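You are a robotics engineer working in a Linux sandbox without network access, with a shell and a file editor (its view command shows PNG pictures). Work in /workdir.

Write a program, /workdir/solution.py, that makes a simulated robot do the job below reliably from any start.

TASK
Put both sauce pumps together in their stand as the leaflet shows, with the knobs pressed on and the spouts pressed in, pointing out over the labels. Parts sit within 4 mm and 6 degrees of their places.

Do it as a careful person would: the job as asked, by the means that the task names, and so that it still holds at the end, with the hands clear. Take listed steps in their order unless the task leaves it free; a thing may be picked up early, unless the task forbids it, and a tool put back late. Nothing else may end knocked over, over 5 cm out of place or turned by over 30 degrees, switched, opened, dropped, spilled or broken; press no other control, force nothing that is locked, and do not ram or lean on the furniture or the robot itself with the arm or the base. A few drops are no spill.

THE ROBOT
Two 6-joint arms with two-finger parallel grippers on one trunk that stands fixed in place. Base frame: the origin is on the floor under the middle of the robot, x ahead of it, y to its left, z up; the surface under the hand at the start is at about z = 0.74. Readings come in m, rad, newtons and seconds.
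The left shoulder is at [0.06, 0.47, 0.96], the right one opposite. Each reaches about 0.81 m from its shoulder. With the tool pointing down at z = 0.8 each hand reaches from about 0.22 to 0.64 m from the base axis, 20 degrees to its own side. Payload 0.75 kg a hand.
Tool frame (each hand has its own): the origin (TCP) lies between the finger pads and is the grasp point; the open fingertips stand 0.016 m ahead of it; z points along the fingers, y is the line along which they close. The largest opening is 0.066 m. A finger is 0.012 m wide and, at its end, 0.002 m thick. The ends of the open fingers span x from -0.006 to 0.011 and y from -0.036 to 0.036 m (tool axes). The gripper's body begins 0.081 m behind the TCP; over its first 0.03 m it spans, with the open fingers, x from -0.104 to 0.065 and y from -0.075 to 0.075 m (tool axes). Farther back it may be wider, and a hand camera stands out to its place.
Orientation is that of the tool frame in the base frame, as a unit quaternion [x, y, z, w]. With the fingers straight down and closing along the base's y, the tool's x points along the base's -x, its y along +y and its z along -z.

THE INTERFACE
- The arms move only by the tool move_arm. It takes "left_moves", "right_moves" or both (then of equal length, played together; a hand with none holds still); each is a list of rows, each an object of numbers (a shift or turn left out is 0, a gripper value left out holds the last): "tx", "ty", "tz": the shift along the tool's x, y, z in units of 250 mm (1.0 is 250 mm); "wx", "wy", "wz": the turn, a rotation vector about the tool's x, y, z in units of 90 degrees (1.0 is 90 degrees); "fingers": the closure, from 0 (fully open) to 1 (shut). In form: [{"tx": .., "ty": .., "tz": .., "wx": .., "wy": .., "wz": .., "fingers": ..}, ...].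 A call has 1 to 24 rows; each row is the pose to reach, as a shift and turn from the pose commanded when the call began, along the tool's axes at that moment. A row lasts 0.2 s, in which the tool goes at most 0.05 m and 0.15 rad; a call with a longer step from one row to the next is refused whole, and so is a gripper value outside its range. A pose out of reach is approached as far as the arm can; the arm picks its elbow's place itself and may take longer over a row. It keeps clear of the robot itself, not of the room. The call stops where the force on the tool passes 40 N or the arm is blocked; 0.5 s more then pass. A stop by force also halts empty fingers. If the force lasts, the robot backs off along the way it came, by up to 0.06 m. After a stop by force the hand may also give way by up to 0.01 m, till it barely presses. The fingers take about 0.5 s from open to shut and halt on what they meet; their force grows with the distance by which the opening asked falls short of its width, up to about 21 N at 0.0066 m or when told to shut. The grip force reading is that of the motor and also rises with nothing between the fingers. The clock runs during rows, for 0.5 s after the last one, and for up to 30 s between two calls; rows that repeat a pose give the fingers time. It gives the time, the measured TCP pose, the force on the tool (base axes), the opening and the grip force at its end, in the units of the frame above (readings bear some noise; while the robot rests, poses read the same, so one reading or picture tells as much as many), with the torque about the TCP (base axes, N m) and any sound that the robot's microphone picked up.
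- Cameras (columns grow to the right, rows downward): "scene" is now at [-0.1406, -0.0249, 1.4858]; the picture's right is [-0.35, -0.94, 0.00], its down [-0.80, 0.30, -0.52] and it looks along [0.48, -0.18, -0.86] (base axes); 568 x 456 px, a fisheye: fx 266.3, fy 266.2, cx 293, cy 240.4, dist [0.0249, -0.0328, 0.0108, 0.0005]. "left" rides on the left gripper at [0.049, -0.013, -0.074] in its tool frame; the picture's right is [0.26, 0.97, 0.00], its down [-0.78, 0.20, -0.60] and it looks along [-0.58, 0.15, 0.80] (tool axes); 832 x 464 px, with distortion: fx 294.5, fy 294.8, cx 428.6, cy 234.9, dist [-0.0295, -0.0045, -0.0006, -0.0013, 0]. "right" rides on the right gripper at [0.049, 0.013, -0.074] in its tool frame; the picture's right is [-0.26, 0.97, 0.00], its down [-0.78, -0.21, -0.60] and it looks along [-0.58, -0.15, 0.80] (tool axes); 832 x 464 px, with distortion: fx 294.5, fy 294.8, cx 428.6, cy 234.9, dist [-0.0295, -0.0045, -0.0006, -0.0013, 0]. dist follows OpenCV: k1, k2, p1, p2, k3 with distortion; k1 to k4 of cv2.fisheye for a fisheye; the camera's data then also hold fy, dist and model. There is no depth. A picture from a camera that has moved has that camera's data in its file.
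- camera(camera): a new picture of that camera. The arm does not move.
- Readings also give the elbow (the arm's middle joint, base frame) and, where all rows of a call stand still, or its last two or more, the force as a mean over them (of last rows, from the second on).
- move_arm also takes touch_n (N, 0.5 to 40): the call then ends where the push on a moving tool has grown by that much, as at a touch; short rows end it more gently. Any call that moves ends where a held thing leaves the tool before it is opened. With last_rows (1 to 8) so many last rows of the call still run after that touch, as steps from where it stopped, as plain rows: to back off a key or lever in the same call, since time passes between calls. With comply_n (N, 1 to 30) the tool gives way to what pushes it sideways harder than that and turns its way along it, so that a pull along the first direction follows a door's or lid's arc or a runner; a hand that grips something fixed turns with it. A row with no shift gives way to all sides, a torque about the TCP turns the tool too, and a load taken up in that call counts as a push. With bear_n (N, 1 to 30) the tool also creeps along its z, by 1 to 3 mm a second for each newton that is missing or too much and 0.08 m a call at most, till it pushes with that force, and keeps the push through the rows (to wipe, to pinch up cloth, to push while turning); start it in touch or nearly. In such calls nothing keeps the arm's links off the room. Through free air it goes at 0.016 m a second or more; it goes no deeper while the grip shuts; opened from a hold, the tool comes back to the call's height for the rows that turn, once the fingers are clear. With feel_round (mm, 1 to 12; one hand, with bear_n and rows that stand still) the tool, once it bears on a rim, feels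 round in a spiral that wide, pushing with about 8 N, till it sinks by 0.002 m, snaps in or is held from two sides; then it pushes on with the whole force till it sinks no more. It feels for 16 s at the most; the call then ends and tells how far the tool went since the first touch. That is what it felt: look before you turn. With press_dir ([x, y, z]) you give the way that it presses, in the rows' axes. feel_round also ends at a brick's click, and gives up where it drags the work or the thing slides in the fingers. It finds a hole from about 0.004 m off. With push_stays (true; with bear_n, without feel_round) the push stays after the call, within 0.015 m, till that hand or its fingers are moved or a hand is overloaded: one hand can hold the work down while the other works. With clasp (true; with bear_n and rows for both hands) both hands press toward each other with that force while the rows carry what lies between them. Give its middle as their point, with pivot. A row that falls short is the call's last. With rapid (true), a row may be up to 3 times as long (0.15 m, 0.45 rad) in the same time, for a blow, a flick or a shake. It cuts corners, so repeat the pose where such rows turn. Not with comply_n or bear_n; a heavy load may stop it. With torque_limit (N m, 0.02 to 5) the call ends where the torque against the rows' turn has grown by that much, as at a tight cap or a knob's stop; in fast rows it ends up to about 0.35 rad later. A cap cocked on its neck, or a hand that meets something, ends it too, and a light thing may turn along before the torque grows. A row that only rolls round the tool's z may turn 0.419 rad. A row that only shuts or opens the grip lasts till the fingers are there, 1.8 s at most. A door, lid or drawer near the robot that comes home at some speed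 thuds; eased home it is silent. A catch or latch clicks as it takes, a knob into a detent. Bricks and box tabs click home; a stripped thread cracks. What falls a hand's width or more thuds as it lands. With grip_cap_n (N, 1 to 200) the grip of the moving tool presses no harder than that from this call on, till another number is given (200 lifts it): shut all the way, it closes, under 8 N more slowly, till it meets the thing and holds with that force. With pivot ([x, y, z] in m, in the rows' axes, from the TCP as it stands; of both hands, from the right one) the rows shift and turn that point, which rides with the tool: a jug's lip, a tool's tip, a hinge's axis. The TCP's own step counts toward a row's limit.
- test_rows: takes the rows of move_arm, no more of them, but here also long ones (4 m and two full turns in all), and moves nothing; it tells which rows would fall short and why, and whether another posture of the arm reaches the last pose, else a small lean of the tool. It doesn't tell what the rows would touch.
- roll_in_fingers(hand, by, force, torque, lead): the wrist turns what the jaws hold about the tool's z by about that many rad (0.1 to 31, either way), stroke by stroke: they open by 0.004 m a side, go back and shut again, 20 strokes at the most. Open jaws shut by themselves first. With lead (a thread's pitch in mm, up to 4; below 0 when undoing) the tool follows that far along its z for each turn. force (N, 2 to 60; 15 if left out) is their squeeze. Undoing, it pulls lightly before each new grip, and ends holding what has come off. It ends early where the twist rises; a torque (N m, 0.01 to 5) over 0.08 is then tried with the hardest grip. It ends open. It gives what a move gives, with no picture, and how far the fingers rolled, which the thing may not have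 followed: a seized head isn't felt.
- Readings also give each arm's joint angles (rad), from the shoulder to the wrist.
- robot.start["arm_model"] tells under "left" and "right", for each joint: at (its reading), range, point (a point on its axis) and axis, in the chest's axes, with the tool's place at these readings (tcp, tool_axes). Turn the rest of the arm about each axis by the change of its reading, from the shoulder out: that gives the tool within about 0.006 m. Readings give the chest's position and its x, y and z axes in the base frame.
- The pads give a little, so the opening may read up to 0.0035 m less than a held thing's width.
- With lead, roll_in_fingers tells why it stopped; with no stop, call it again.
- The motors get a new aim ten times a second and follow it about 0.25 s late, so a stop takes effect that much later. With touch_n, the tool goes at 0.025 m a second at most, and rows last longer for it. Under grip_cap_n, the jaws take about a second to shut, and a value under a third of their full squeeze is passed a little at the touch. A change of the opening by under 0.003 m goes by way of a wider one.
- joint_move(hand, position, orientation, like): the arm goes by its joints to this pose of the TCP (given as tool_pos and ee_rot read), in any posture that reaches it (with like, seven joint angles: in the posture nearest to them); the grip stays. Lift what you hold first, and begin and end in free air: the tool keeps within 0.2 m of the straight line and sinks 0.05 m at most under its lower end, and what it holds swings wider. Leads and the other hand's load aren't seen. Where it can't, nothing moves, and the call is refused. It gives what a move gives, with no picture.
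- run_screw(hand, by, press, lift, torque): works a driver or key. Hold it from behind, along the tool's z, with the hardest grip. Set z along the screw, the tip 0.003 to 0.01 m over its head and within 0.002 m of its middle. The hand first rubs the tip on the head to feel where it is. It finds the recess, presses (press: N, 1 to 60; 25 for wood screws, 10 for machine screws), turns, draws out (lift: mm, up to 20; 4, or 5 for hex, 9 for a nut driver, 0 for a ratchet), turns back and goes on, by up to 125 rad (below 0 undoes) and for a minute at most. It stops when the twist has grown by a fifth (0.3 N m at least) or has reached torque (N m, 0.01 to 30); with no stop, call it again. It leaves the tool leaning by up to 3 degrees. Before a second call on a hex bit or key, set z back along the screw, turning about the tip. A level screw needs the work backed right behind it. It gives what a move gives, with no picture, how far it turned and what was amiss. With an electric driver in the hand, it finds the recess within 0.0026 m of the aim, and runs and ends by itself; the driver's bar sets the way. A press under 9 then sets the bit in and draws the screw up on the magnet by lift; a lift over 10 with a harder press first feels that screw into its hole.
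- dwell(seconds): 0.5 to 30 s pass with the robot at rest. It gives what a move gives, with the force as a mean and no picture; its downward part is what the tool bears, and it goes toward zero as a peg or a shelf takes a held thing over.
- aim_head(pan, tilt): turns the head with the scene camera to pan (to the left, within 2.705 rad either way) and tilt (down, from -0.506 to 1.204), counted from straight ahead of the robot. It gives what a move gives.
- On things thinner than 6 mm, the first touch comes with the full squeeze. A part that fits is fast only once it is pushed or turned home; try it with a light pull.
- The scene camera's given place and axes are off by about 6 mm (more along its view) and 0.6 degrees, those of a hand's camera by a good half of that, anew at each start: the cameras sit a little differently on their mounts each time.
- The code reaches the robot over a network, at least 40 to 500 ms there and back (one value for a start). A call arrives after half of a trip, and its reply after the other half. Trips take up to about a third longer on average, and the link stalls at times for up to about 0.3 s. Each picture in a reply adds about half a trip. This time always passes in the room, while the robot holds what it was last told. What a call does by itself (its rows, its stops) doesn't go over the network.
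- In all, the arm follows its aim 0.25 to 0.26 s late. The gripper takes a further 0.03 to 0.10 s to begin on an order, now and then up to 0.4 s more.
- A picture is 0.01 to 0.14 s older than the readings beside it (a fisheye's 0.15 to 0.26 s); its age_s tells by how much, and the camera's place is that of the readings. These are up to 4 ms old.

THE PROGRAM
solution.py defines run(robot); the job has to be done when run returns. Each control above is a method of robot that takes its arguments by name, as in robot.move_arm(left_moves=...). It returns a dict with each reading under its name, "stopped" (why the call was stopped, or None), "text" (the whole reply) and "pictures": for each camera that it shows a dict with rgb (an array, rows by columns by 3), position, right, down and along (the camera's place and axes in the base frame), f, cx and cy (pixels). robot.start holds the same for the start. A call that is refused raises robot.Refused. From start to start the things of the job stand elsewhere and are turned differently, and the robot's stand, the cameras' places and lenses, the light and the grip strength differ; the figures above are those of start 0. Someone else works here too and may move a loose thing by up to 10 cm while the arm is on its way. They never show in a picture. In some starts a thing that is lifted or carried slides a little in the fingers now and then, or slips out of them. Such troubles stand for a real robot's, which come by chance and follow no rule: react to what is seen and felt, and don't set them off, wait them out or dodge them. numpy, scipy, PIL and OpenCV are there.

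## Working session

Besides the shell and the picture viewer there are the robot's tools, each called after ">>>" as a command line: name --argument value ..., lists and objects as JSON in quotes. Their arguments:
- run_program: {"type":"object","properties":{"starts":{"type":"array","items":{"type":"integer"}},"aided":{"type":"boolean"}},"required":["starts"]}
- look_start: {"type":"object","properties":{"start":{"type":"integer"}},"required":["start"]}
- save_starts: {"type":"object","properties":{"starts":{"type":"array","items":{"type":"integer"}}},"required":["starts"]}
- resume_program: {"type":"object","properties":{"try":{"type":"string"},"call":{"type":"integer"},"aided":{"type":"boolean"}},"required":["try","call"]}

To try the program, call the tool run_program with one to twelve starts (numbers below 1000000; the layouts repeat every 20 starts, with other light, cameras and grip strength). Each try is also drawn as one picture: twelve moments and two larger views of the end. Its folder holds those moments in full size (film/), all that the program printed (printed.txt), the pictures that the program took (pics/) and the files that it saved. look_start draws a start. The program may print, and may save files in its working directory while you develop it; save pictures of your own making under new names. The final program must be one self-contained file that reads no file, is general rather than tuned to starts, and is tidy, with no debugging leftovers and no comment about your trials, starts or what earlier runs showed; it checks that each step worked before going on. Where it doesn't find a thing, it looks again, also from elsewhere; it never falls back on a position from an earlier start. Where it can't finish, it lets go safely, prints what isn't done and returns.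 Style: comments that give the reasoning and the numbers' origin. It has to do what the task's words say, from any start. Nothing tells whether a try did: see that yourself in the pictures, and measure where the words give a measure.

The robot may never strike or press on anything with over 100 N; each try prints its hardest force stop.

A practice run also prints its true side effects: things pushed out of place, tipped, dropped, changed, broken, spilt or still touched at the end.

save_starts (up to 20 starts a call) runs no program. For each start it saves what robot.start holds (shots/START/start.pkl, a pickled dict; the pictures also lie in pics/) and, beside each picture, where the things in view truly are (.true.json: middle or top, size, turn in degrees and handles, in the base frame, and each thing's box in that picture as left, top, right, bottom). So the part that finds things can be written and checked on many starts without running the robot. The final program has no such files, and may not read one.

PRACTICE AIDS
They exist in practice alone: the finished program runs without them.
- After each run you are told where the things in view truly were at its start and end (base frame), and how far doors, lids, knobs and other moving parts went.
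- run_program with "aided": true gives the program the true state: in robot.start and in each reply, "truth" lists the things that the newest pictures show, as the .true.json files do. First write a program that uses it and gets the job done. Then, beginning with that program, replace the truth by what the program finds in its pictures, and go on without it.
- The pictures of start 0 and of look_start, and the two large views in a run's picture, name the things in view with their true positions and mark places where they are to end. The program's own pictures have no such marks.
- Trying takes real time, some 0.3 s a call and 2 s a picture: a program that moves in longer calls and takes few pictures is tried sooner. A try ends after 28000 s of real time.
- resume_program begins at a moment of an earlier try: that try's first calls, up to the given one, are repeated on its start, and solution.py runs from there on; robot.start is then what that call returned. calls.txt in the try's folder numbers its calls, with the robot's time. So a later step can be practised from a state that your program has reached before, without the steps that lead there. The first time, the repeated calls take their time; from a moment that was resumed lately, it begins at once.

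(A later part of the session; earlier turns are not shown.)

```bash
cd /workdir/dev; cat g_plan.py h_work.py
```

```text
# ---------------------------------------------------------------------------
# Planning: grasps and ways that are within reach and clear of everything.
# ---------------------------------------------------------------------------

PAD = np.array([4, 0, 9]) * MM  # the middle of the patch near the fingertips that grips
PARTING = 8 * MM  # how much wider than a part the fingers open to let it go


def grasp_pose(point, azimuth, lean):
    axes = tool_axes(azimuth, lean)
    return pose(point - axes @ PAD, axes)


def backed(T, distance):
    """A pose on the line of approach, which runs between the fingers' line and the vertical."""
    return shifted(T, unit(UP - T[:3, 2]) * distance)


def outline(arm, T, opening, load=None):
    """Points on a hand at the pose T and on what it carries, and the margin that each needs."""
    # The coarse parts of the hand get a margin for their points' spacing and their rough shapes.
    pieces = [(apply(T, arm.tool.mesh.cloud), 9 * MM)]
    for tip, stub, sign in zip(arm.tips, arm.stubs, (1, -1)):
        finger = T @ pose((0, sign * opening / 2, 0))
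        pieces += [(apply(finger, tip.mesh.cloud), 0), (apply(finger, stub.mesh.cloud), 3 * MM)]
    if load is not None:
        pieces.append((apply(T @ inv(arm.tool.T) @ load.T, load.mesh.cloud[::len(load.mesh.cloud) // 700 + 1]), 1 * MM))
    return np.concatenate([p for p, _ in pieces]), np.concatenate([np.full(len(p), m) for p, m in pieces])


class Room:
    """All that one hand has to keep clear of, as points.

    The other hand counts where it is, or else at the poses given for it."""

    def __init__(self, bench, arm, other_poses=None):
        self.arm, other = arm, bench.other(arm)
        points = [apply(t.T, t.mesh.cloud) for t in bench.fixtures() if not t.rides_on(arm.tool)]
        points += [outline(other, T, other.gap)[0] for T in ([other.tool.T] if other_poses is None else other_poses)]
        self.tree = cKDTree(np.concatenate(points), balanced_tree=False, compact_nodes=False)
        # The leaflet, 0.43 m wide, stands in the middle, just behind the trays.
        x, y, _ = np.transpose([tray.at for tray in bench.trays.values()])
        self.back, self.middle = x.max() + 0.19, y.mean()

    def clearance(self, T, opening, load=None, most=0.016):
        """Least distance from the hand at T, and from what it carries, up to `most`."""
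        points, margins = outline(self.arm, T, opening, load)
        gaps = np.minimum(self.tree.query(points, distance_upper_bound=most + 9 * MM)[0], points[:, 2] - TABLE)
        gaps = np.minimum(gaps, np.where(np.abs(points[:, 1] - self.middle) < 0.25, self.back - points[:, 0], 1))
        return min((gaps - margins).min(), most)

    def route(self, goal):
        """The lowest way to the goal, up, across and down, that keeps 15 mm clear but for its ends."""
        arm, start = self.arm, self.arm.tool.T
        ends = [(T[:3, 3], self.clearance(T, arm.gap, arm.held) - 1.5 * MM) for T in (start, goal)]

        def clear(T):
            need = min(15 * MM, *[gap + 0.1 * norm(T[:3, 3] - at) for at, gap in ends])
            return arm.ease(T) > -0.15 and self.clearance(T, arm.gap, arm.held) > need

        top = max(start[2, 3], goal[2, 3])
        for height in (0, *np.arange(top, max(top, 1.0) + 0.08, 0.025)):
            vias = [arm.within_reach(shifted(T, UP * (height - T[2, 3]))) for T in (start, goal)] if height else []
            legs = zip([start, *vias], [*vias, goal])
            poses = [arm.between(A, B, share) for A, B in legs
                     for share in np.linspace(0, 1, int(norm(twist_between(A, B) * [1, 1, 1, 0.15, 0.15, 0.15]) / 0.012) + 2)]
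            if all(map(clear, poses[2::4] + poses[::4] + poses[1::2])):  # a few all along the way first
                return [*vias, goal]
        raise Trouble(f"the {arm.side} hand finds no clear way")


def best_of(options, enough):
    """The cheapest of (cost, clearances, choice) options; room short of `enough` adds to the cost.

    `clearances` is a function, called only for options that can still win."""
    least, best = np.inf, None
    for cost, clearances, choice in sorted(options, key=lambda option: option[0]):
        if cost >= least:
            break
        room = clearances()
        total = cost + 1.5 * max(0, 1 - room / enough) ** 2
        if room > 2 * MM and total < least:
            least, best = total, choice
    return least, best


def strain(arm, poses):
    """Cost of nearing the arm's limits at any of the poses; infinite beyond them."""
    ease = min(map(arm.ease, poses))
    return np.inf if ease < 0 else max(0, 0.3 - ease)


def plan_grasp(bench, part):
    """The arm, its tool's pose in the part's frame, and the part's pose in its base.

    The part stays upright, so the hand keeps its lean; a round part may be turned on the way."""
    facts, options = part.facts, []
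    grip, opening = UP * facts.grip, min(OPEN, facts.width + PARTING)
    for arm in bench.arms.values():
        room = Room(bench, arm, other_poses=[])
        known = {}

        def gap(T, wide, room=room, known=known):
            key = T.round(5).tobytes()
            if key not in known:
                known[key] = min(room.clearance(shifted(T, UP * h), wide) for h in (0, 0.02))
            return known[key]

        # A jar is taken by its flat sides, all else from any side.
        step = 180 if part.kind == "jar" else 15
        for lean in np.arange(0, 51, 5) * DEG:
            holds = [grasp_pose(grip, azimuth, lean) for azimuth in np.arange(-180, 180, step) * DEG]
            picks = [(strain(arm, [part.T @ hold, shifted(part.T @ hold, UP * 0.05)]), hold) for hold in holds]
            places = []
            for hold in holds:
                T = part.base.T @ part.seat @ hold
                rises = (facts.release - facts.seat[2], facts.mouth - facts.seat[2] + 0.03)
                low, high = (shifted(T, UP * rise) for rise in rises)
                places.append((strain(arm, [low, high]), hold, low))
            for pick_strain, hold in (pick for pick in picks if pick[0] < np.inf):
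                for place_strain, turned, low in (place for place in places if place[0] < np.inf):
                    spin = turned @ inv(hold)
                    if facts.turns and abs(wrap(yaw_of(spin) * facts.turns)) > 0.01:
                        continue
                    # With the wrist unrolled, the camera looks along the arm and has the best view.
                    rolls = sum(abs(arm.inverse(T)[5]) for T in (part.T @ hold, low))
                    options.append((lean + 2 * (pick_strain + place_strain) + 0.15 * rolls,
                                    lambda pick=part.T @ hold, low=low, gap=gap:
                                    min(gap(pick, min(OPEN, opening + 6 * MM)), gap(low, opening)),
                                    (arm, hold, part.seat @ spin)))
    choice = best_of(options, 5 * MM)[1]
    if choice is None:
        raise Trouble(f"no hand can take the {part.name} to its place")
    return choice


def plan_pull(bench):
    """The arm and the tool's pose in the stand's frame for a pinch of the wall between the wells.

    The fingers may close up to 30 degrees askew; they then turn the stand square to themselves."""
    options = []
    for arm in bench.arms.values():
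        room = Room(bench, arm, other_poses=[])
        for x, skew, lean in grid((0.02, 0.02), (30 * DEG, 9.99 * DEG), (30 * DEG, 4.99 * DEG)) + [0, 0, 30 * DEG]:
            hold = grasp_pose(np.array([x, 0, 38 * MM]), skew, lean)
            T = bench.stand.T @ hold
            options.append((lean + 3 * abs(skew) + 5 * abs(x) + 2 * strain(arm, [T, shifted(T, UP * 0.04)]),
                            lambda T=T, room=room: room.clearance(T, OPEN), (arm, hold)))
    return best_of(options, 7 * MM)[1]


def plan_watch(bench, arm, point, other_poses):
    """A pose, clear of the other hand, from which the camera sees a point 28 degrees from above."""
    room, options = Room(bench, arm, other_poses), []
    toward = np.arctan2(*(point - arm.shoulder)[1::-1])
    for aside, lean, distance in grid((24 * DEG, 11.9 * DEG), (5 * DEG, 4.9 * DEG), (0.06, 0.0149)) + [0, 40 * DEG, 0.3]:
        axes = tool_axes(toward + aside, lean)
        camera = point + turn(UP * (toward + aside)) @ [-0.88, 0, 0.47] * distance
        T = pose(camera - axes @ arm.camera.local[:3, 3], axes)
        options.append((5 * distance + 0.2 * abs(aside) + strain(arm, [T]),
                        lambda T=T: room.clearance(T, OPEN, most=0.03) - 0.015, T))
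    best = best_of(options, 0.015)[1]
    if best is None:
        raise Trouble(f"the {arm.side} hand finds no place to watch from")
    return best
# ---------------------------------------------------------------------------
# The work.
# ---------------------------------------------------------------------------

def travel(bench, arm, goal):
    arm.move(*Room(bench, arm).route(goal))


def watch(bench, arm, point, other_poses=None):
    """Stand off where the hand's camera sees a point."""
    goal = plan_watch(bench, arm, point, other_poses)
    if norm(twist_between(arm.tool.T, goal)[:3]) > 0.01:
        travel(bench, arm, goal)


def work_place(bench):
    """Where both hands reach both wells nearly upright: midway between the trays, near the robot."""
    corners = [apply(tray.T, [-0.12, -0.13 * bench.arms[side].outward, 0]) for side, tray in bench.trays.items()]
    return pose((0.40, (corners[0][1] + corners[1][1]) / 2, TABLE))


def pull_stand(bench):
    """Draw the stand over the table to the work place, by the wall between its wells."""
    stand, goal = bench.stand, work_place(bench)
    for _ in range(4):
        off = twist_between(stand.T, goal)
        note('stand off', tw(off))  # dev
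        if norm(off[:2]) < 0.02 and abs(off[5]) < 8 * DEG:
            return
        arm, hold = plan_pull(bench)
        travel(bench, arm, arm.within_reach(backed(stand.T @ hold, 0.08)))
        bench.look([arm], stand.at, {stand: spread(3, 0.01, 0.01, 1)})
        arm.move(shifted(stand.T @ hold, UP * 0.03))
        bench.look([arm], stand.at, {})
        arm.settle(stand.T @ hold, aside=3 * MM, height=3 * MM)
        note('at pinch', tw(twist_between(stand.T @ hold, arm.tool.T)))  # dev
        arm.fingers(0)
        note('gap', arm.gap)  # dev
        stand.rest_on(arm.tool)
        # The stand slides at about 17 N, and at 13 N with some of its weight taken off.
        # Each step keeps the lead that the last one needed.
        lead = None
        for _ in range(25):
            off = twist_between(stand.T, goal) * [1, 1, 0, 0, 0, 1]
            if norm(off[:2]) < 8 * MM and abs(off[5]) < 3 * DEG:
                break
            most = np.array([0.02, 0.008, 0, 0, 0, 5 * DEG])
            step = np.clip(off, -most, most)
            lead = arm.lead_for(11 * unit(step[:3]) + 6 * UP, step) if lead is None else arm.lead
            lead[0] = np.clip(lead[0], -0.1, 0.1)  # from 0.13 rad on, the arm counts as blocked
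            arm.aim([arm.joints_for(nudged(stand.T, step) @ inv(stand.local), arm.rest) + lead] * 2)
            note('  pull', tw(twist_between(stand.T, goal)), arm.reply[arm.side + '_ft_force'], arm.lead * 1000)  # dev
        arm.aim([arm.q + 0.4 * arm.lead, arm.q, arm.q])
        stand.rest_on(None)
        stand.T = pose((*stand.at[:2], TABLE), yaw=yaw_of(stand.T))
        arm.fingers(OPEN)
        arm.move(shifted(arm.tool.T, UP * 0.04))
        for hand in (arm, bench.other(arm)):
            watch(bench, hand, stand.at + UP * 0.11)
        bench.look(list(bench.arms.values()), stand.at, {stand: spread(10, 0.01, 0.01, 5)}, (24, 12, 5, 3))
    raise Trouble("the stand does not come to the work place")


def take(bench, arm, part, hold):
    """Pick a part up."""
    for distance in (0.06, 0.02):
        goal = arm.within_reach(backed(part.T @ hold, distance))
        if distance > 0.05:
            travel(bench, arm, goal)
        else:
            arm.move(goal)
        note('approach', tw(twist_between(goal, arm.tool.T)))  # dev
        bench.look([arm], part.at, {part: spread(1, 0.01, 0.01, 1)})
    arm.settle(part.T @ hold, aside=1.5 * MM, height=1.5 * MM)
    note('at grasp', tw(twist_between(part.T @ hold, arm.tool.T)))  # dev
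    arm.fingers(0)
    note('gap', arm.gap, 'moved', tw(twist_between(part.T @ hold, arm.tool.T)))  # dev
    if abs(arm.gap - part.facts.width + 1 * MM) > 3 * MM:
        raise Trouble(f"the {part.name} is not in the fingers")
    part.rest_on(Thing("grip", None, pose(PAD), arm.tool))
    # The fingers have centred the part between them.
    off = apply(inv(arm.tool.T) @ part.T, UP * part.facts.grip)[1]
    part.local = shifted(part.local, [0, -off, 0])
    arm.held = part
    arm.move(arm.within_reach(shifted(arm.tool.T, UP * 0.035)))
    note('lifted, gap', arm.gap)  # dev


SETTLING = {"jar": spread(0.7, 0.3, 0.2, 0.7), "barrel": spread(1, 0.5, 0.5, 0.01), "piston": spread(0.5, 2, 2, 0.01),
            "lid": spread(0.6, 0.5, 0.3, 0.7)}


def put(bench, arm, part, seat):
    """Take a held part to its place, with the other hand's camera watching."""
    facts, base, watcher = part.facts, part.base, bench.other(arm)

    def tool_at(height):
        return base.T @ shifted(seat, UP * (height - seat[2, 3])) @ inv(part.T) @ arm.tool.T

    def error():
        T = inv(base.T @ seat) @ part.T
        return twist_between(np.eye(4), T)

    mouth = apply(base.T, seat[:3, 3] + UP * (facts.mouth - seat[2, 3]))
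    loose = {part.parent: spread(2, 2, 3, 2)} | ({base: SETTLING[base.kind]} if base is not bench.stand else {})
    travel(bench, arm, tool_at(facts.mouth + 0.025))
    bench.look([arm, watcher], mouth, loose, (16, 7, 3))
    for clear in (0.012, 0.005, 0.004):
        if clear > 0.01:
            arm.move(tool_at(facts.mouth + clear))
        else:
            arm.settle(tool_at(facts.mouth + clear), part.at)
        note('hover', clear, tw(error()))  # dev
        bench.look([arm, watcher], mouth, loose, (7, 3))
        note('  seen', tw(error()))  # dev
        if clear < 0.01 and norm(error()[:2]) < 1 * MM:
            break
    height = facts.mouth + clear
    while height > facts.release:
        height = max(facts.release, height - (0.01 if height > facts.mouth - 0.005 else 0.02))
        arm.move(tool_at(height), step=0.01, touching=True)
        lag = error()[2] + seat[2, 3] - height
        note('  down', round(height * 1000), tw(error()), round(lag * 1000, 1), arm.reply[arm.side + '_ft_force'])  # dev
        if lag > 5 * MM:
            break
    if facts.release == facts.seat[2]:
        for force in (4, 8, 15, 25) if part.kind in ("spout", "knob") else (4,):
            arm.aim([arm.q + arm.lead_for(-UP * force)] * 3)
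            note('  press', force, tw(error()), arm.reply[arm.side + '_mean force'], arm.lead * 1000, arm.reply['text'][-60:] if 'click' in arm.reply['text'] else '')  # dev
        arm.aim([arm.q] * 2)
    bench.look([arm, watcher], mouth, loose, (7, 3))
    note('  seen', tw(error()))  # dev
    arm.fingers(facts.width + PARTING)
    arm.held = None
    part.rest_on(base)
    part.local = seat
    arm.move(arm.within_reach(shifted(arm.tool.T, UP * 0.04)))
    arm.opening = OPEN


def assemble(bench, part):
    note('=====', part.name)  # dev
    arm, hold, seat = plan_grasp(bench, part)
    well = apply(bench.stand.T, bench.parts["jar", part.side].seat[:3, 3]) + UP * 0.1
    seated = part.base.T @ seat @ hold
    rises = np.linspace(part.facts.release, part.facts.mouth + 0.05, 4) - seat[2, 3]
    watch(bench, bench.other(arm), well, [arm.tool.T] + [shifted(seated, UP * rise) for rise in rises])
    take(bench, arm, part, hold)
    put(bench, arm, part, seat)
    watch(bench, arm, well)
    bench.look(list(bench.arms.values()), well, {part: spread(1, 2, 1, 1)})
    note('  placed', tw(twist_between(seat, part.local)))  # dev
    part.done = True
    save(bench)  # dev


def run(robot):
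    bench = Bench(robot)
    if not restore(bench):  # dev
        bench.survey()
        pull_stand(bench)
    save(bench)  # dev
    for part in bench.parts.values():
        if not part.done:
            assemble(bench, part)
```

```bash
cd /workdir/dev; cat hook.py build.py n.sh mont.py crop.py dbg.py
```

```text
import pickle, time, os, traceback
np.set_printoptions(precision=2, suppress=True, linewidth=220)
LOG = []
CALLS = [0]
TRUTH = []
NOW = [0.0]
T0 = time.time()
class Logged:
    def __init__(s, robot): s._r = robot; s.start = robot.start; s.Refused = robot.Refused
    def __getattr__(s, name):
        if name.startswith('_'): raise AttributeError(name)
        f = getattr(s._r, name)
        def call(**k):
            r = f(**k); CALLS[0] += 1
            NOW[0] = r.get('t', NOW[0])
            LOG.append((CALLS[0], name, k, {a: b for a, b in r.items() if a != 'pictures'}))
            if 'truth' in r: TRUTH[:] = [r['truth']]
            for line in r.get('text', '').splitlines():
                if any(w in line for w in ('sound', 'click', 'thud', 'stopped', 'short', 'left the', 'heard')): note('!!!', line)
            return r
        return call
    def __getstate__(s): return {}
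def note(*a):
    with open('notes.txt', 'a') as f: print(f'[{CALLS[0]} t={NOW[0]:.0f} r={time.time()-T0:.0f}]', *a, file=f)
def tw(v): return np.r_[np.asarray(v[:3]) / MM, np.asarray(v[3:]) / DEG]
def show(tag, views, found):
    for i, v in enumerate(views):
        cv2.imwrite(f'o{CALLS[0]:04d}_{tag}_{i}.jpg'.replace(' ', '_'), overlay(v, found, 1.5), [cv2.IMWRITE_JPEG_QUALITY, 85])
def hooked(f, robot):
    try: f(Logged(robot))
    except Exception: note(traceback.format_exc()); print(traceback.format_exc()[-300:])
    finally: pickle.dump(LOG, open('log.pkl', 'wb'))

def save(bench):
    st = dict(calls=CALLS[0], start=bench.robot.start, things={t.name: (t.parent and t.parent.name, t.local, {k: v for k, v in vars(t).items() if k in ('done', 'seat')}) for t in bench.fixtures()},
              arms={s: {k: v for k, v in vars(a).items() if k in ('offsets', 'rest', 'sightings', 'play', 'lead', 'opening', 'reply')} | {'cam': a.camera.local} for s, a in bench.arms.items()})
    for a in st['arms'].values(): a['reply'] = {k: v for k, v in a['reply'].items() if k != 'pictures'}
    pickle.dump(st, open(f'state{CALLS[0]:04d}.pkl', 'wb')); note('saved state')
STATE = [None]
def restore(bench):
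    st = STATE[0]
    if st is None: return False
    names = {t.name: t for t in bench.fixtures()}
    for n, (p, local, more) in st['things'].items():
        names[n].parent = names.get(p); names[n].local = local; vars(names[n]).update(more)
    for s, d in st['arms'].items():
        a = bench.arms[s]; a.camera.local = d.pop('cam'); vars(a).update(d); a.read(a.reply)
    return True
def hooked(f, robot):
    r = Logged(robot)
    if os.path.exists('/workdir/dev/resume.txt') and (robot.start.get('t', 1) > 0.5):
        STATE[0] = pickle.load(open(open('/workdir/dev/resume.txt').read().strip(), 'rb'))
        r.start = STATE[0]['start']; CALLS[0] = STATE[0]['calls']
    try: f(r)
    except Exception: note(traceback.format_exc()); print(traceback.format_exc()[-300:])
    finally: pickle.dump(LOG, open('log.pkl', 'wb')); note('cpu', round(time.process_time()))
"""build.py final | build.py dev [main.py]"""
import sys, glob, re, os
mode = sys.argv[1]
files = sorted(glob.glob('/workdir/dev/[a-z]_*.py'))
text = ''.join(open(f).read().rstrip('\n') + '\n\n\n' for f in files)
if mode == 'final':
    text = ''.join(l for l in text.splitlines(True) if not l.rstrip().endswith('# dev'))
    text = re.sub(r'\n{4,}', '\n\n\n', text).rstrip('\n') + '\n'
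else:
    text += open('/workdir/dev/dbg.py').read() + open('/workdir/dev/hook.py').read()
    for extra in sys.argv[2:]:
        text += open(extra).read()
    text += '\n_run = run\ndef run(robot): hooked(_run, robot)\n'
open('/workdir/solution.py', 'w').write(text)
compile(text, 'solution.py', 'exec')
print(len(text.splitlines()), 'lines')
#!/bin/bash
# n.sh run from to : notes of a run between two call numbers, compact
awk -v a=$2 -v b=$3 '{n=substr($1,2)+0} (n>=a && n<=b)' /workdir/runs/$1/notes.txt | sed -E 's/ t=[0-9]+ r=[0-9]+//; s/ sd \[[^]]*\]//; s/  +/ /g; s/\[ /[/g' 
import sys, cv2, numpy as np
# usage: mont.py out cols rot scale files...
out, cols, rot, sc = sys.argv[1], int(sys.argv[2]), int(sys.argv[3]), float(sys.argv[4])
ims=[]
for f in sys.argv[5:]:
    im=cv2.imread(f)
    if rot: im=im[::-1,::-1]
    im=cv2.resize(im,None,fx=sc,fy=sc,interpolation=cv2.INTER_CUBIC if sc>1 else cv2.INTER_AREA)
    cv2.putText(im,f.split('/')[-1],(5,18),0,0.6,(0,255,0),1)
    ims.append(im)
h=max(i.shape[0] for i in ims); w=max(i.shape[1] for i in ims)
ims=[cv2.copyMakeBorder(i,0,h-i.shape[0],0,w-i.shape[1],0) for i in ims]
while len(ims)%cols: ims.append(np.zeros_like(ims[0]))
cv2.imwrite(out,np.vstack([np.hstack(ims[i:i+cols]) for i in range(0,len(ims),cols)]))
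import sys, cv2, numpy as np
# crop.py out cols size file:x,y,half ...   (coordinates in the upright picture)
out, cols, S = sys.argv[1], int(sys.argv[2]), int(sys.argv[3]); ims=[]
for a in sys.argv[4:]:
    f,c=a.split(':'); x,y,h=map(float,c.split(','))
    im=cv2.imread(f)[::-1,::-1].copy(); k=S/(2*h)
    M=np.array([[k,0,S/2-k*x],[0,k,S/2-k*y]])
    im=cv2.warpAffine(im,M,(S,S),flags=cv2.INTER_CUBIC)
    im=(255*(im/255.)**0.8).astype(np.uint8)
    cv2.putText(im,f.split('/')[-1][:-4],(3,14),0,0.45,(0,255,0),1); ims.append(im)
while len(ims)%cols: ims.append(np.zeros_like(ims[0]))
cv2.imwrite(out,np.vstack([np.hstack(ims[i:i+cols]) for i in range(0,len(ims),cols)]))

def overlay(view, found, scale=2, upright=True, crop=None):
    im = cv2.resize(np.ascontiguousarray(view.rgb[..., ::-1]), None, fx=scale, fy=scale, interpolation=cv2.INTER_CUBIC)
    for e in found:
        if e.view is not view: continue
        uv = view.project(apply(e.thing.T, e.points))
        if hasattr(e, 'offsets'):
            gaps = e.offsets - e.moved()[:, None]
            ok = (np.minimum(e.scores / 0.35, 1) * np.exp(-0.5 * (gaps / 0.9) ** 4)).max(1) > 0.5
        else: ok = np.ones(len(uv), bool)
        for p, o in zip(uv, ok):
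            c = np.round((p + 0.5) * scale - 0.5).astype(int)
            cv2.circle(im, tuple(map(int, c)), 1, (0, 255, 0) if o else (255, 0, 255), -1)
    if upright and not view.fisheye: im = im[::-1, ::-1].copy()
    if crop is not None:
        x0, y0, x1, y1 = (int(v * scale) for v in crop); im = im[max(y0,0):y1, max(x0,0):x1]
    return im


def montage(ims, cols, name):
    h = max(i.shape[0] for i in ims); w = max(i.shape[1] for i in ims)
    ims = [cv2.copyMakeBorder(i, 0, h - i.shape[0], 0, w - i.shape[1], 0) for i in ims]
    while len(ims) % cols: ims.append(np.zeros_like(ims[0]))
    cv2.imwrite(name, np.vstack([np.hstack(ims[i:i + cols]) for i in range(0, len(ims), cols)]))


def cam_pose(p):
    U, _, Vt = np.linalg.svd(np.array([p['right'], p['down'], p['along']]).T)
    return pose(p['position'], U @ Vt)
```

```bash
cd /workdir; ls runs/010_start0 | head -100 | tr '\n' ' '; echo; dev/n.sh 010_start0 95 175
```

```text
calls.txt film film.png log.pkl notes.txt o0014_survey_0.jpg o0014_survey_1.jpg o0014_survey_2.jpg o0014_survey_3.jpg o0014_survey_4.jpg o0016_look_0.jpg o0018_look_0.jpg o0032_look_0.jpg o0032_look_1.jpg o0035_look_0.jpg o0037_look_0.jpg o0043_look_0.jpg o0043_look_1.jpg o0046_look_0.jpg o0046_look_1.jpg o0050_look_0.jpg o0050_look_1.jpg o0057_look_0.jpg o0057_look_1.jpg o0062_look_0.jpg o0062_look_1.jpg o0065_look_0.jpg o0067_look_0.jpg o0074_look_0.jpg o0074_look_1.jpg o0077_look_0.jpg o0077_look_1.jpg o0080_look_0.jpg o0080_look_1.jpg o0087_look_0.jpg o0087_look_1.jpg o0092_look_0.jpg o0092_look_1.jpg o0095_look_0.jpg o0097_look_0.jpg o0106_look_0.jpg o0106_look_1.jpg o0109_look_0.jpg o0109_look_1.jpg o0114_look_0.jpg o0114_look_1.jpg o0124_look_0.jpg o0124_look_1.jpg o0129_look_0.jpg o0129_look_1.jpg o0132_look_0.jpg o0134_look_0.jpg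 o0141_look_0.jpg o0141_look_1.jpg o0144_look_0.jpg o0144_look_1.jpg o0147_look_0.jpg o0147_look_1.jpg o0153_look_0.jpg o0153_look_1.jpg o0162_look_0.jpg o0162_look_1.jpg o0167_look_0.jpg o0167_look_1.jpg o0170_look_0.jpg o0172_look_0.jpg o0179_look_0.jpg o0179_look_1.jpg o0182_look_0.jpg o0182_look_1.jpg pics printed.txt solution.py state0032.pkl state0062.pkl state0092.pkl state0129.pkl state0167.pkl 
[95] left hand [2.27 0.11 0.43 0.16 0.18 0.1 ] [0.68 364.2 ]
[95] barrel of the red pump [-0.59 -1.03 -0. 0. -0. 0.03] [0.37 131.65]
[96] approach [1.92 -0.87 0.14 0.06 0.03 0.18]
[97] left hand [0.21 -0.51 0.04 0.16 -0.07 0.23] [0.59 448.5 ]
[97] barrel of the red pump [0.71 -0.31 0. -0. 0. -0.11] [0.27 177.2 ]
[98] settle [0.02 0.27 1.81]
[99] settle [-0.93 0.67 -1.86]
[100] settle [-0.26 0.46 -1.96]
[101] settle [-0.04 -0.48 -1.09]
[101] at grasp [-0.04 -0.48 -1.09 0.01 -0.21 -0.07]
[102] gap 0.0301 moved [-0.23 -0.27 -0.38 -0.02 -0.21 0.05]
[103] lifted, gap 0.0301
[106] left hand [-0.5 -0.55 -0.28 -0.14 0.07 0.05] [0.72 359.35]
[106] right hand [0.32 0.73 1.96 0.24 0.07 0.09] [0.75 576.05]
[106] grip [-1.05 2.21 0.52 0.15 -0.24 0.01] [0.52 245.6 ]
[106] jar of the red pump [0.06 -0.5 -0.16 -0.09 0.06 0.16] [0.8 229.65]
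[107] hover 0.012 [-1.81 1.81 100.96 -0.09 0.22 -0.16]
[109] left hand [0.58 0.39 -0.18 -0.12 0.23 0.1 ] [0.7 375.85]
[109] right hand [0.04 -0.03 0.01 -0.01 0.01 0.02] [0.75 591.35]
[109] grip [-0.14 1.5 0.52 0.08 -0.37 -0.26] [0.51 276.4 ]
[109] jar of the red pump [-0. 0.2 -0.18 -0.09 0.03 0.05] [0.82 242.2 ]
[109] seen [-3.04 2.78 101.48 0.09 0.22 -0.36]
[110] settle [0.97 -2.43 1.06]
[111] settle [0.1 1.97 -1.54]
[112] settle [-0.18 -0.21 1.69]
[112] hover 0.005 [0.15 -0.23 97.69 -0.08 0.24 -0.27]
[114] left hand [0.16 0.66 -0.17 -0.33 0.03 -0.03] [0.72 372. ]
[114] right hand [-0.02 0.01 -0.11 -0.01 -0. -0.03] [0.75 592.85]
[114] grip [-0. 0. -0.06 -0.12 0.05 -0.4 ] [0.53 270.7 ]
[114] jar of the red pump [0.01 0.23 -0.12 -0.09 0.02 0.07] [0.83 243.9 ]
[114] seen [0.52 -0.34 97.57 -0.25 -0.09 -0.77]
[115] down 90 [0.59 -0.39 86.64 -0.17 -0.28 0.1 ] 0.6 [0.1, 0.4, 0.8]
[116] down 80 [2.46 -1.32 77.52 -0.36 -0.64 0.12] 1.5 [0.0, -0.4, 0.5]
[117] down 60 [2.47 -0.91 56.83 -0.34 -0.56 0.2 ] 0.8 [0.8, -0.1, 0.4]
[118] down 40 [1.89 -1.64 35.65 -0.48 -0.53 0.42] -0.3 [-0.9, 0.4, -0.3]
[119] down 20 [5.7 -0.98 20.82 -0.23 -1.2 0.26] 4.8 [-0.3, -0.1, 6.2]
[120] down 4 [10.03 -0.31 20.67 0.02 -2.28 0.35] 20.7 [-6.1, 8.4, 18.5]
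[121] press 4 [10.16 -0.36 20.96 -0.06 -2.45 0.42] [-1.83, 3.08, 10.51] [-0.9 25.91 9. 10.47 6.87 -3.74] 
[124] left hand [-0.4 0.23 -0.11 0.23 -0.28 0.2 ] [0.69 381.15]
[124] right hand [0.25 0.23 -0.5 -0.03 0.06 0.06] [0.75 503.7 ]
[124] grip [-0.03 2.15 1.27 2.96 1.5 0.11] [0.6 157.6]
[124] jar of the red pump [-0.09 -0.54 0.05 -0.01 0.03 -0.15] [0.68 315.45]
[124] seen [3.12 -0.21 22.08 -0.28 0.56 1.1 ]
[129] left hand [0.43 -0.31 2.02 0.3 0.08 -0.09] [0.65 587.2 ]
[129] right hand [0.15 0.07 -0.55 0.01 -0.02 -0.03] [0.7 559.9]
[129] barrel of the red pump [-0.36 0.27 1.03 -0.41 -0.42 0.01] [0.17 81.95]
[129] placed [-0.34 0.28 1.03 -0.43 -0.4 0.01]
[129] saved state
[129] ===== barrel of the yellow pump
[131] approach [-0.06 1.05 -2.98 -0.13 0.47 0.05]
[132] right hand [-0.38 -0.9 -2.18 -0.1 0.47 0.16] [0.69 402.65]
[132] barrel of the yellow pump [0.11 0.7 -0. -0. 0. 0.03] [0.39 141.65]
[133] approach [-0.61 0.17 0.58 -0.05 0.2 0.33]
[134] right hand [0.15 1.07 -0.67 -0.2 0.09 -0.15] [0.65 484.7 ]
[134] barrel of the yellow pump [0.17 0.48 -0. -0. 0. 0.01] [0.38 187.95]
[135] settle [-0.29 0.25 -0.42]
[135] at grasp [-0.29 0.25 -0.42 -0.07 -0.03 -0.27]
[136] gap 0.0304 moved [1.03 -0.33 -0.08 0.02 -0.15 -0.01]
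[137] lifted, gap 0.0303
[141] right hand [0.22 -0.31 -0.78 0.46 0.21 0.57] [0.68 364. ]
[141] left hand [0.01 -2.29 -0.02 -0.34 -0.1 0.32] [0.7 564.1]
[141] grip [-0.43 -3.33 1.99 0.33 0.27 1.02] [0.55 260. ]
[141] jar of the yellow pump [-0.06 -0.44 0.02 -0.02 0.07 -0.02] [0.84 211.5 ]
[142] hover 0.012 [-0.62 -0.64 102.4 0.08 0.03 0.12]
[144] right hand [-0.17 0.47 -0.06 0. -0.07 0.04] [0.6 399.1]
[144] left hand [0.01 -0.09 -0.12 -0.01 0.03 0.01] [0.71 572.1 ]
[144] grip [-0.14 0. -0.12 -0.05 -0.14 0.84] [0.56 283.5 ]
[144] jar of the yellow pump [0.04 -0. -0.06 0. 0.02 0.05] [0.73 242.1 ]
[144] seen [-0.22 -0.48 102.28 -0.16 0.03 0.95]
[145] settle [0.22 -0.26 -0.42]
[145] hover 0.005 [-0.21 -0.26 95.58 -0.08 -0.07 -0.12]
[147] right hand [-0.1 -1.91 0.47 0.3 0.23 -0.13] [0.66 421.45]
[147] left hand [0.03 0.2 0.04 -0.03 0.07 0.02] [0.68 574.9 ]
[147] grip [-0.12 -0.06 -0.01 -0.06 -0.31 1.25] [0.51 287.8 ]
[147] jar of the yellow pump [-0.06 -0.34 -0.24 0.04 0.05 -0.08] [0.76 262.95]
[147] seen [-1.4 -0.36 96.27 -0.15 -0.29 1.09]
[148] settle [-1.95 0.14 -0.3 ]
[149] settle [0.75 -1.61 -0.74]
[150] settle [0.1 1.48 -0.23]
[151] settle [-0.4 -1.31 -2.33]
[151] hover 0.004 [-1.37 0.11 92.68 0.17 0.27 -0.25]
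[153] right hand [0.49 -1.02 -0.02 0.39 0.09 -0.05] [0.65 425.05]
[153] left hand [0.03 -0.22 -0.4 -0.01 0.04 -0.01] [0.67 573.25]
[153] grip [0.01 -0.01 -0.02 -0.05 0.02 0.68] [0.51 284.05]
[153] jar of the yellow pump [-0.03 -0.29 -0.25 0.02 0.06 -0.13] [0.76 268.25]
[153] seen [-1.49 -0.18 92.87 0.29 -0.03 0.52]
[154] down 89 [1.48 -0.21 87.13 -0.16 -0.44 0.48] 2.1 [0.4, -0.5, 0.3]
[155] down 69 [2.07 0.1 67.95 -0.14 -0.72 0.29] 2.9 [0.8, 1.1, 0.2]
[156] down 49 [2.67 1.08 45.56 0.1 -0.46 0.19] 0.6 [0.3, 0.1, 0.1]
[157] down 29 [2.11 -0.82 27.45 -0.05 -0.54 0.17] 2.4 [0.8, 0.0, 1.0]
[158] down 9 [10.61 -2.02 21.35 -0.49 -2.01 -0.25] 16.3 [-1.3, -3.2, 15.2]
[159] press 4 [10.9 -2.1 21.47 -0.46 -2.17 -0.26] [-1.31, -2.48, 8.68] [0.95 24.07 10.2 -9.04 5.02 4.1 ] 
[162] right hand [-0.65 1.76 0.25 0.05 0.18 0.25] [0.5 466.85]
[162] left hand [-0.13 -0.61 -0.69 0.05 0.03 0.02] [0.69 491.95]
[162] grip [-0.33 -0.44 0.52 -4.18 0.94 0.08] [0.53 177.75]
[162] jar of the yellow pump [0.6 2.26 -0.1 -0.3 -0.15 0.83] [0.53 299.45]
[162] seen [3.65 -0.7 22.52 -0.03 1.85 -0.76]
[167] left hand [-0.3 0.01 -0.19 0.08 -0.04 -0.06] [0.64 540.5 ]
[167] right hand [-0.45 0.73 1.5 0.24 -0.01 0.03] [0.65 845.55]
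[167] barrel of the yellow pump [0.21 -0.5 -2.54 0.43 0.23 0.02] [0.27 80.95]
[167] placed [0.17 -0.51 -2.54 0.45 0.2 0.02]
[167] saved state
[167] ===== ball of the red pump
[169] approach [-2.06 -1.52 -0.13 -0.47 0.44 -0.1 ]
[170] left hand [0.33 0.85 -0.94 0.39 -0.24 -0.18] [0.73 702.7 ]
[170] ball of the red pump [-0.07 0.06 -0. -0. -0. 0.01] [0.99 18. ]
[171] approach [0.99 1.67 -0.11 -0.06 -0.21 0.17]
[172] left hand [-0.2 0.33 -0.17 0.16 -0.14 0.11] [0.62 624.45]
[172] ball of the red pump [-0.15 0.01 -0. 0. -0. -0.01] [1. 26.]
[173] settle [-1.03 -2.18 -0.53]
[174] settle [0.95 0.71 0.17]
[174] at grasp [0.95 0.71 0.17 0.04 -0.17 0.25]
[175] gap 0.0141 moved [1.37 0.75 0.7 0.06 -0.43 0.25]
```

```bash
cd /workdir; dev/n.sh 010_start1 95 200
```

```text
[95] approach [-0.03 0.48 -1.41 -0.23 0.22 -0.04]
[96] left hand [0.72 -1.72 -1.54 0.08 0.18 -0.01] [0.69 390.8 ]
[96] barrel of the red pump [-1.01 -0.76 -0. 0. -0. -0.05] [0.36 134.25]
[97] approach [0.6 -0.83 1.62 0.37 -0.33 -0.09]
[98] left hand [-0.27 -0.53 0.1 0.15 0.07 0.03] [0.63 469.05]
[98] barrel of the red pump [-0.08 -0.33 0. 0. 0. -0.04] [0.3 184.05]
[99] settle [-1.12 0.72 -1.38]
[99] at grasp [-1.12 0.72 -1.38 -0.09 0.32 0.06]
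[100] gap 0.0314 moved [-0.12 0.63 -1.46 -0.41 0.43 0.46]
[101] lifted, gap 0.0314
[104] left hand [0.97 0.51 0.3 -0.34 0.18 0.01] [0.65 377.25]
[104] right hand [0.09 0.47 0.54 -0.03 0.43 0.03] [0.75 571.35]
[104] grip [-0.85 1.48 1. -0.16 -0.84 1.56] [0.43 263.5 ]
[104] jar of the red pump [0.22 -0.09 -0.18 -0.08 -0.07 0.21] [0.84 218.9 ]
[105] hover 0.012 [-0.61 2.05 102.25 -0.26 0.07 0.21]
[107] left hand [-0.53 1.02 -0.16 -0.33 -0.12 0.2 ] [0.71 436.7 ]
[107] right hand [-0. -0.16 0.15 0.01 0.04 -0.01] [0.76 573.4 ]
[107] grip [-0.01 0.92 0.44 -0.52 -0.19 0.51] [0.54 290.55]
[107] jar of the red pump [-0.05 0.2 -0.2 -0.09 -0.07 0.07] [0.86 260.1 ]
[107] seen [-0.87 2.32 102.75 -0.45 -0.71 0.84]
[108] settle [0.45 0.34 -0.53]
[108] hover 0.005 [-0.07 0.56 95.47 0.4 0.05 -0.26]
[110] left hand [-0.33 -0.14 -0.24 -0.03 0.08 -0.01] [0.69 452.05]
[110] right hand [0.02 -0.05 0.02 -0. 0.02 0.01] [0.76 581.7 ]
[110] grip [-0. -0.2 -0.13 0.06 -0.04 0.1 ] [0.52 295.55]
[110] jar of the red pump [-0.03 -0.04 -0.14 -0.09 -0.04 0.05] [0.83 280.3 ]
[110] seen [0.12 0.09 95.24 0.4 0.18 -0.22]
[111] down 90 [0.54 0.11 86.78 -0.26 -0.19 0.08] 0.8 [1.1, -0.7, 0.6]
[112] down 80 [0.35 0.33 76.96 -0.3 0.03 0.07] 1.0 [0.5, 0.7, -0.2]
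[113] down 60 [1.12 -0.1 58.1 -0.11 -0.14 0.21] 2.1 [0.9, -0.7, 0.4]
[114] down 40 [1.3 -0.18 37.65 -0.15 -0.25 0.3 ] 1.7 [0.7, -0.6, 0.5]
[115] down 20 [1.82 -0.42 19.3 -0.11 -0.23 0.36] 3.3 [0.5, 1.0, 2.5]
[116] down 4 [1.25 0.4 2.67 -0.21 -0.14 0.38] 2.7 [1.0, 0.9, 1.8]
[117] press 4 [1.23 0.62 2.59 -0.45 -0.21 0.42] [-0.64, 1.48, 6.5] [-2.48 24.05 11.02 12.01 3.06 -4.85] 
[120] left hand [-0.66 -0.62 0.29 0.51 -0.09 -0.13] [0.74 434.7 ]
[120] right hand [0.32 0.56 -0.81 -0.01 0. -0.06] [0.79 463.35]
[120] grip [-0.11 -3.22 -1.33 3.01 1.07 0.09] [0.62 100.1 ]
[120] jar of the red pump [-0.09 -0.26 0.3 0.1 0.16 0.13] [0.77 317.3 ]
[120] seen [-0.71 -0.76 1.54 0.39 3.1 0.38]
[125] left hand [0.53 1. 0.2 -0.21 -0.05 -0.07] [0.85 594.1 ]
[125] right hand [0.37 -0.19 -0.17 0.05 0.14 0.09] [0.8 543.3]
[125] barrel of the red pump [-0.23 0.28 0.78 0. -0.04 -0.02] [0.77 83.3 ]
[125] placed [-0.23 0.28 0.79 0. -0.04 -0.02]
[125] saved state
[125] ===== barrel of the yellow pump
[127] approach [-1.78 -2.07 -4.02 0.24 0.25 -0.22]
[128] right hand [-0.78 -0.12 -1.72 -0.26 0.61 0.16] [0.66 392.25]
[128] barrel of the yellow pump [-0.45 0.62 -0. -0. 0. 0.08] [0.32 137. ]
[129] approach [0.07 -0.23 0.5 -0.26 0.22 -0.11]
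[130] right hand [-0.13 1.08 -0.3 -0.22 0.05 -0.17] [0.62 461.95]
[130] barrel of the yellow pump [0.75 -0.92 0. 0. 0. -0.01] [0.28 183.05]
[131] settle [0.66 0.4 0.66]
[131] at grasp [0.66 0.4 0.66 0.13 -0.27 -0.12]
[132] gap 0.0301 moved [1.95 1.05 0.69 0.19 -0.16 0.15]
[133] lifted, gap 0.0301
[134] !!! stopped in row 8 (right hand): the held thing left the tool; the commanded pose is now the measured one
[134] Traceback (most recent call last):
[134] cpu 50
```

```bash
cd /workdir/runs/010_start0; python /workdir/dev/mont.py /tmp/m.png 2 0 0.75 o0114_look_0.jpg o0114_look_1.jpg o0124_look_0.jpg o0124_look_1.jpg; ls pics | head -80 | tr '\n' ' '
```

```text
000_left.json 000_left.png 000_right.json 000_right.png 000_scene.json 000_scene.png 005_scene.json 005_scene.png 008_left.json 008_left.png 011_left.json 011_left.png 015_right.json 015_right.png 018_right.json 018_right.png 022_right.json 022_right.png 024_right.json 024_right.png 040_left.json 040_left.png 041_right.json 041_right.png 045_left.json 045_left.png 048_left.json 048_left.png 055_left.json 055_left.png 056_right.json 056_right.png 058_left.json 058_left.png 059_right.json 059_right.png 063_left.json 063_left.png 064_right.json 064_right.png 071_left.json 071_left.png 072_right.json 072_right.png 077_left.json 077_left.png 078_right.json 078_right.png 082_right.json 082_right.png 085_right.json 085_right.png 092_right.json 092_right.png 093_left.json 093_left.png 096_right.json 096_right.png 097_left.json 097_left.png 099_right.json 099_right.png 100_left.json 100_left.png 107_right.json 107_right.png 108_left.json 108_left.png 113_left.json 113_left.png 114_right.json 114_right.png 118_left.json 118_left.png 120_left.json 120_left.png 129_left.json 129_left.png 130_right.json 130_right.png 
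```

View /tmp/m.png

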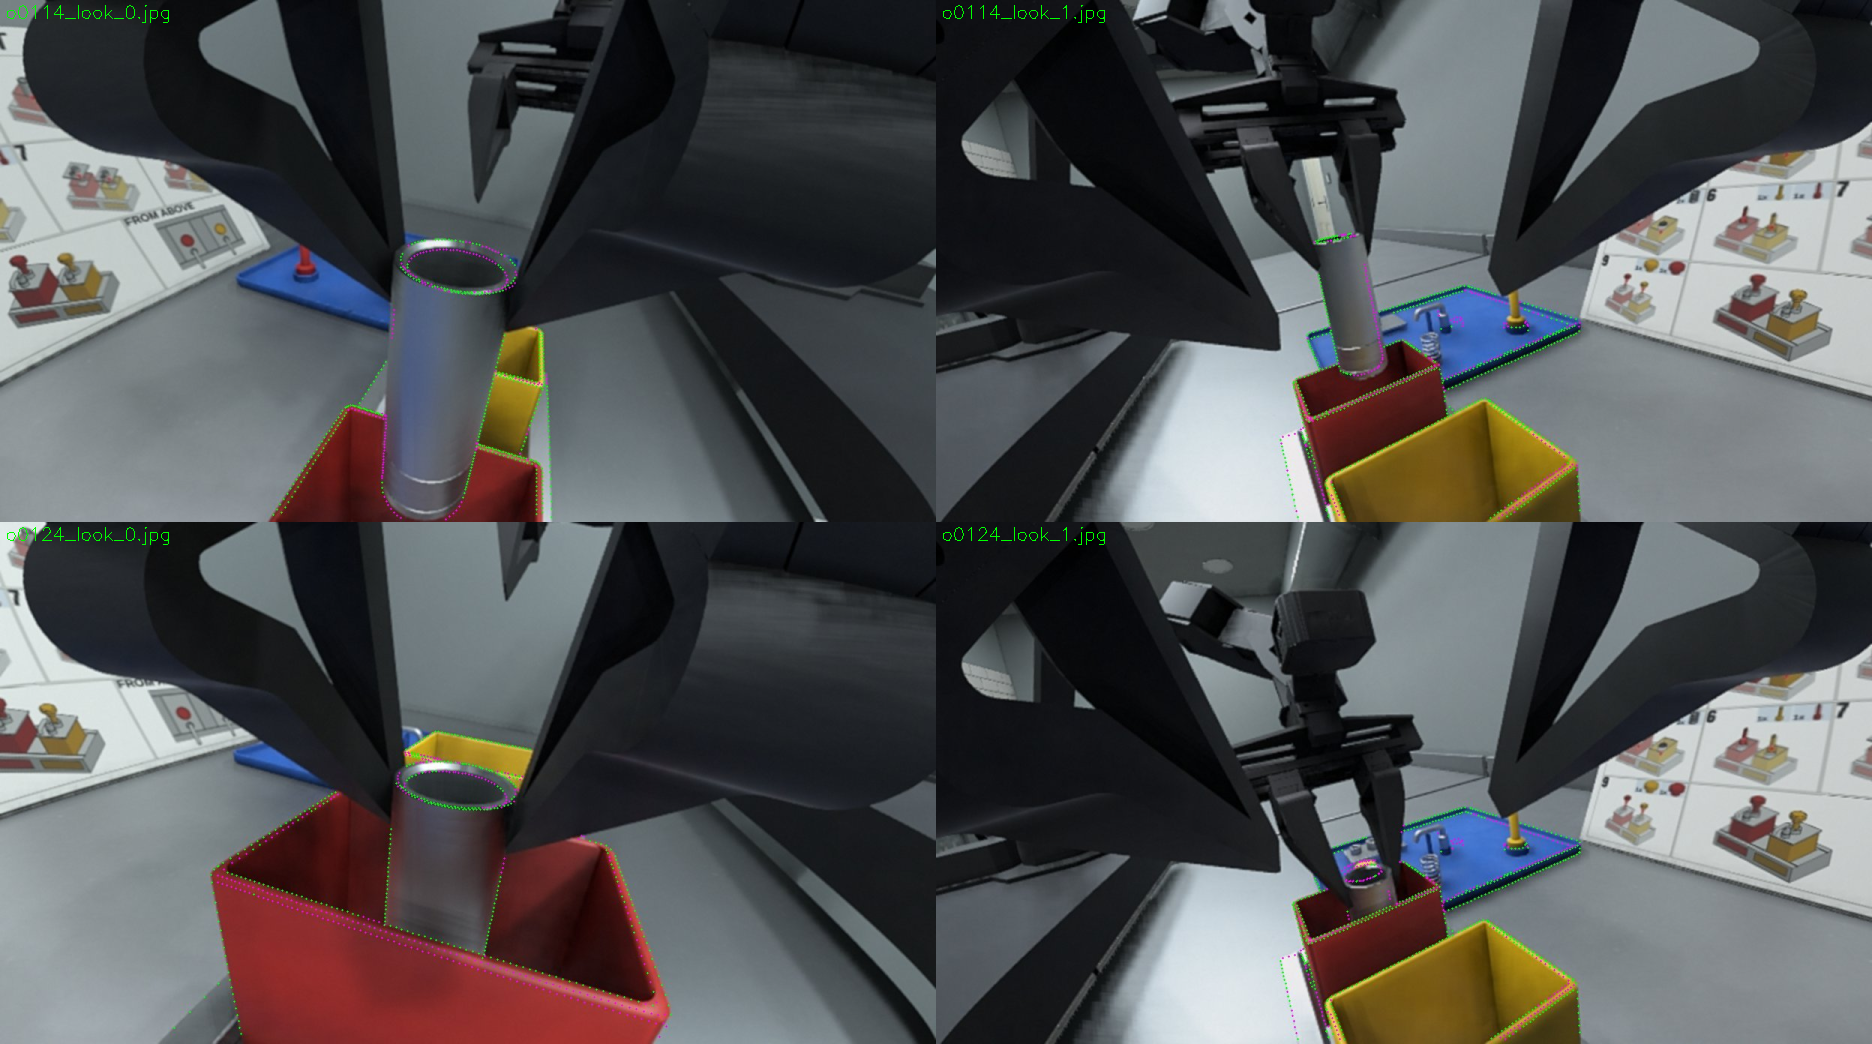

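```bash
cd /workdir/runs/010_start0; ls pics | tr '\n' ' ' | cut -c1500-3000; echo; sed -n 105,130p calls.txt | cut -c1-150; python - <<'E'
import cv2,numpy as np
a=cv2.imread('o0114_look_0.jpg'); b=cv2.imread('o0114_look_1.jpg')
ca=cv2.resize(a[290:696,460:740],None,fx=2.5,fy=2.5,interpolation=cv2.INTER_CUBIC)
cb=cv2.resize(b[290:544,470:650],None,fx=4,fy=4,interpolation=cv2.INTER_CUBIC)
h=min(ca.shape[0],cb.shape[0])
cv2.imwrite('/tmp/m.png',np.hstack([ca[:h],cb[:h]]))
E
```

```text
son 173_left.png 175_right.json 175_right.png 176_left.json 176_left.png 182_right.json 182_right.png 183_left.json 183_left.png 191_right.json 191_right.png 192_left.json 192_left.png 197_left.json 197_left.png 198_right.json 198_right.png 202_left.json 202_left.png 204_left.json 204_left.png 211_left.json 211_left.png 212_right.json 212_right.png 214_left.json 214_left.png 215_right.json 215_right.png 

105 187.7 s camera
106 187.9 s camera
107 190.9 s move_arm
108 191.1 s camera
109 191.4 s camera
110 193.7 s move_arm
111 195.0 s move_arm
112 196.2 s move_arm
113 196.4 s camera
114 196.7 s camera
115 199.0 s move_arm
116 200.5 s move_arm
117 202.2 s move_arm
118 203.9 s move_arm
119 205.4 s move_arm
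120 207.1 s move_arm
121 208.4 s move_arm
122 209.5 s move_arm
123 209.6 s camera
124 209.9 s camera
125 212.5 s move_arm
126 214.5 s move_arm
127 217.2 s move_arm
128 217.3 s camera
129 217.6 s camera
130 222.1 s move_arm
```

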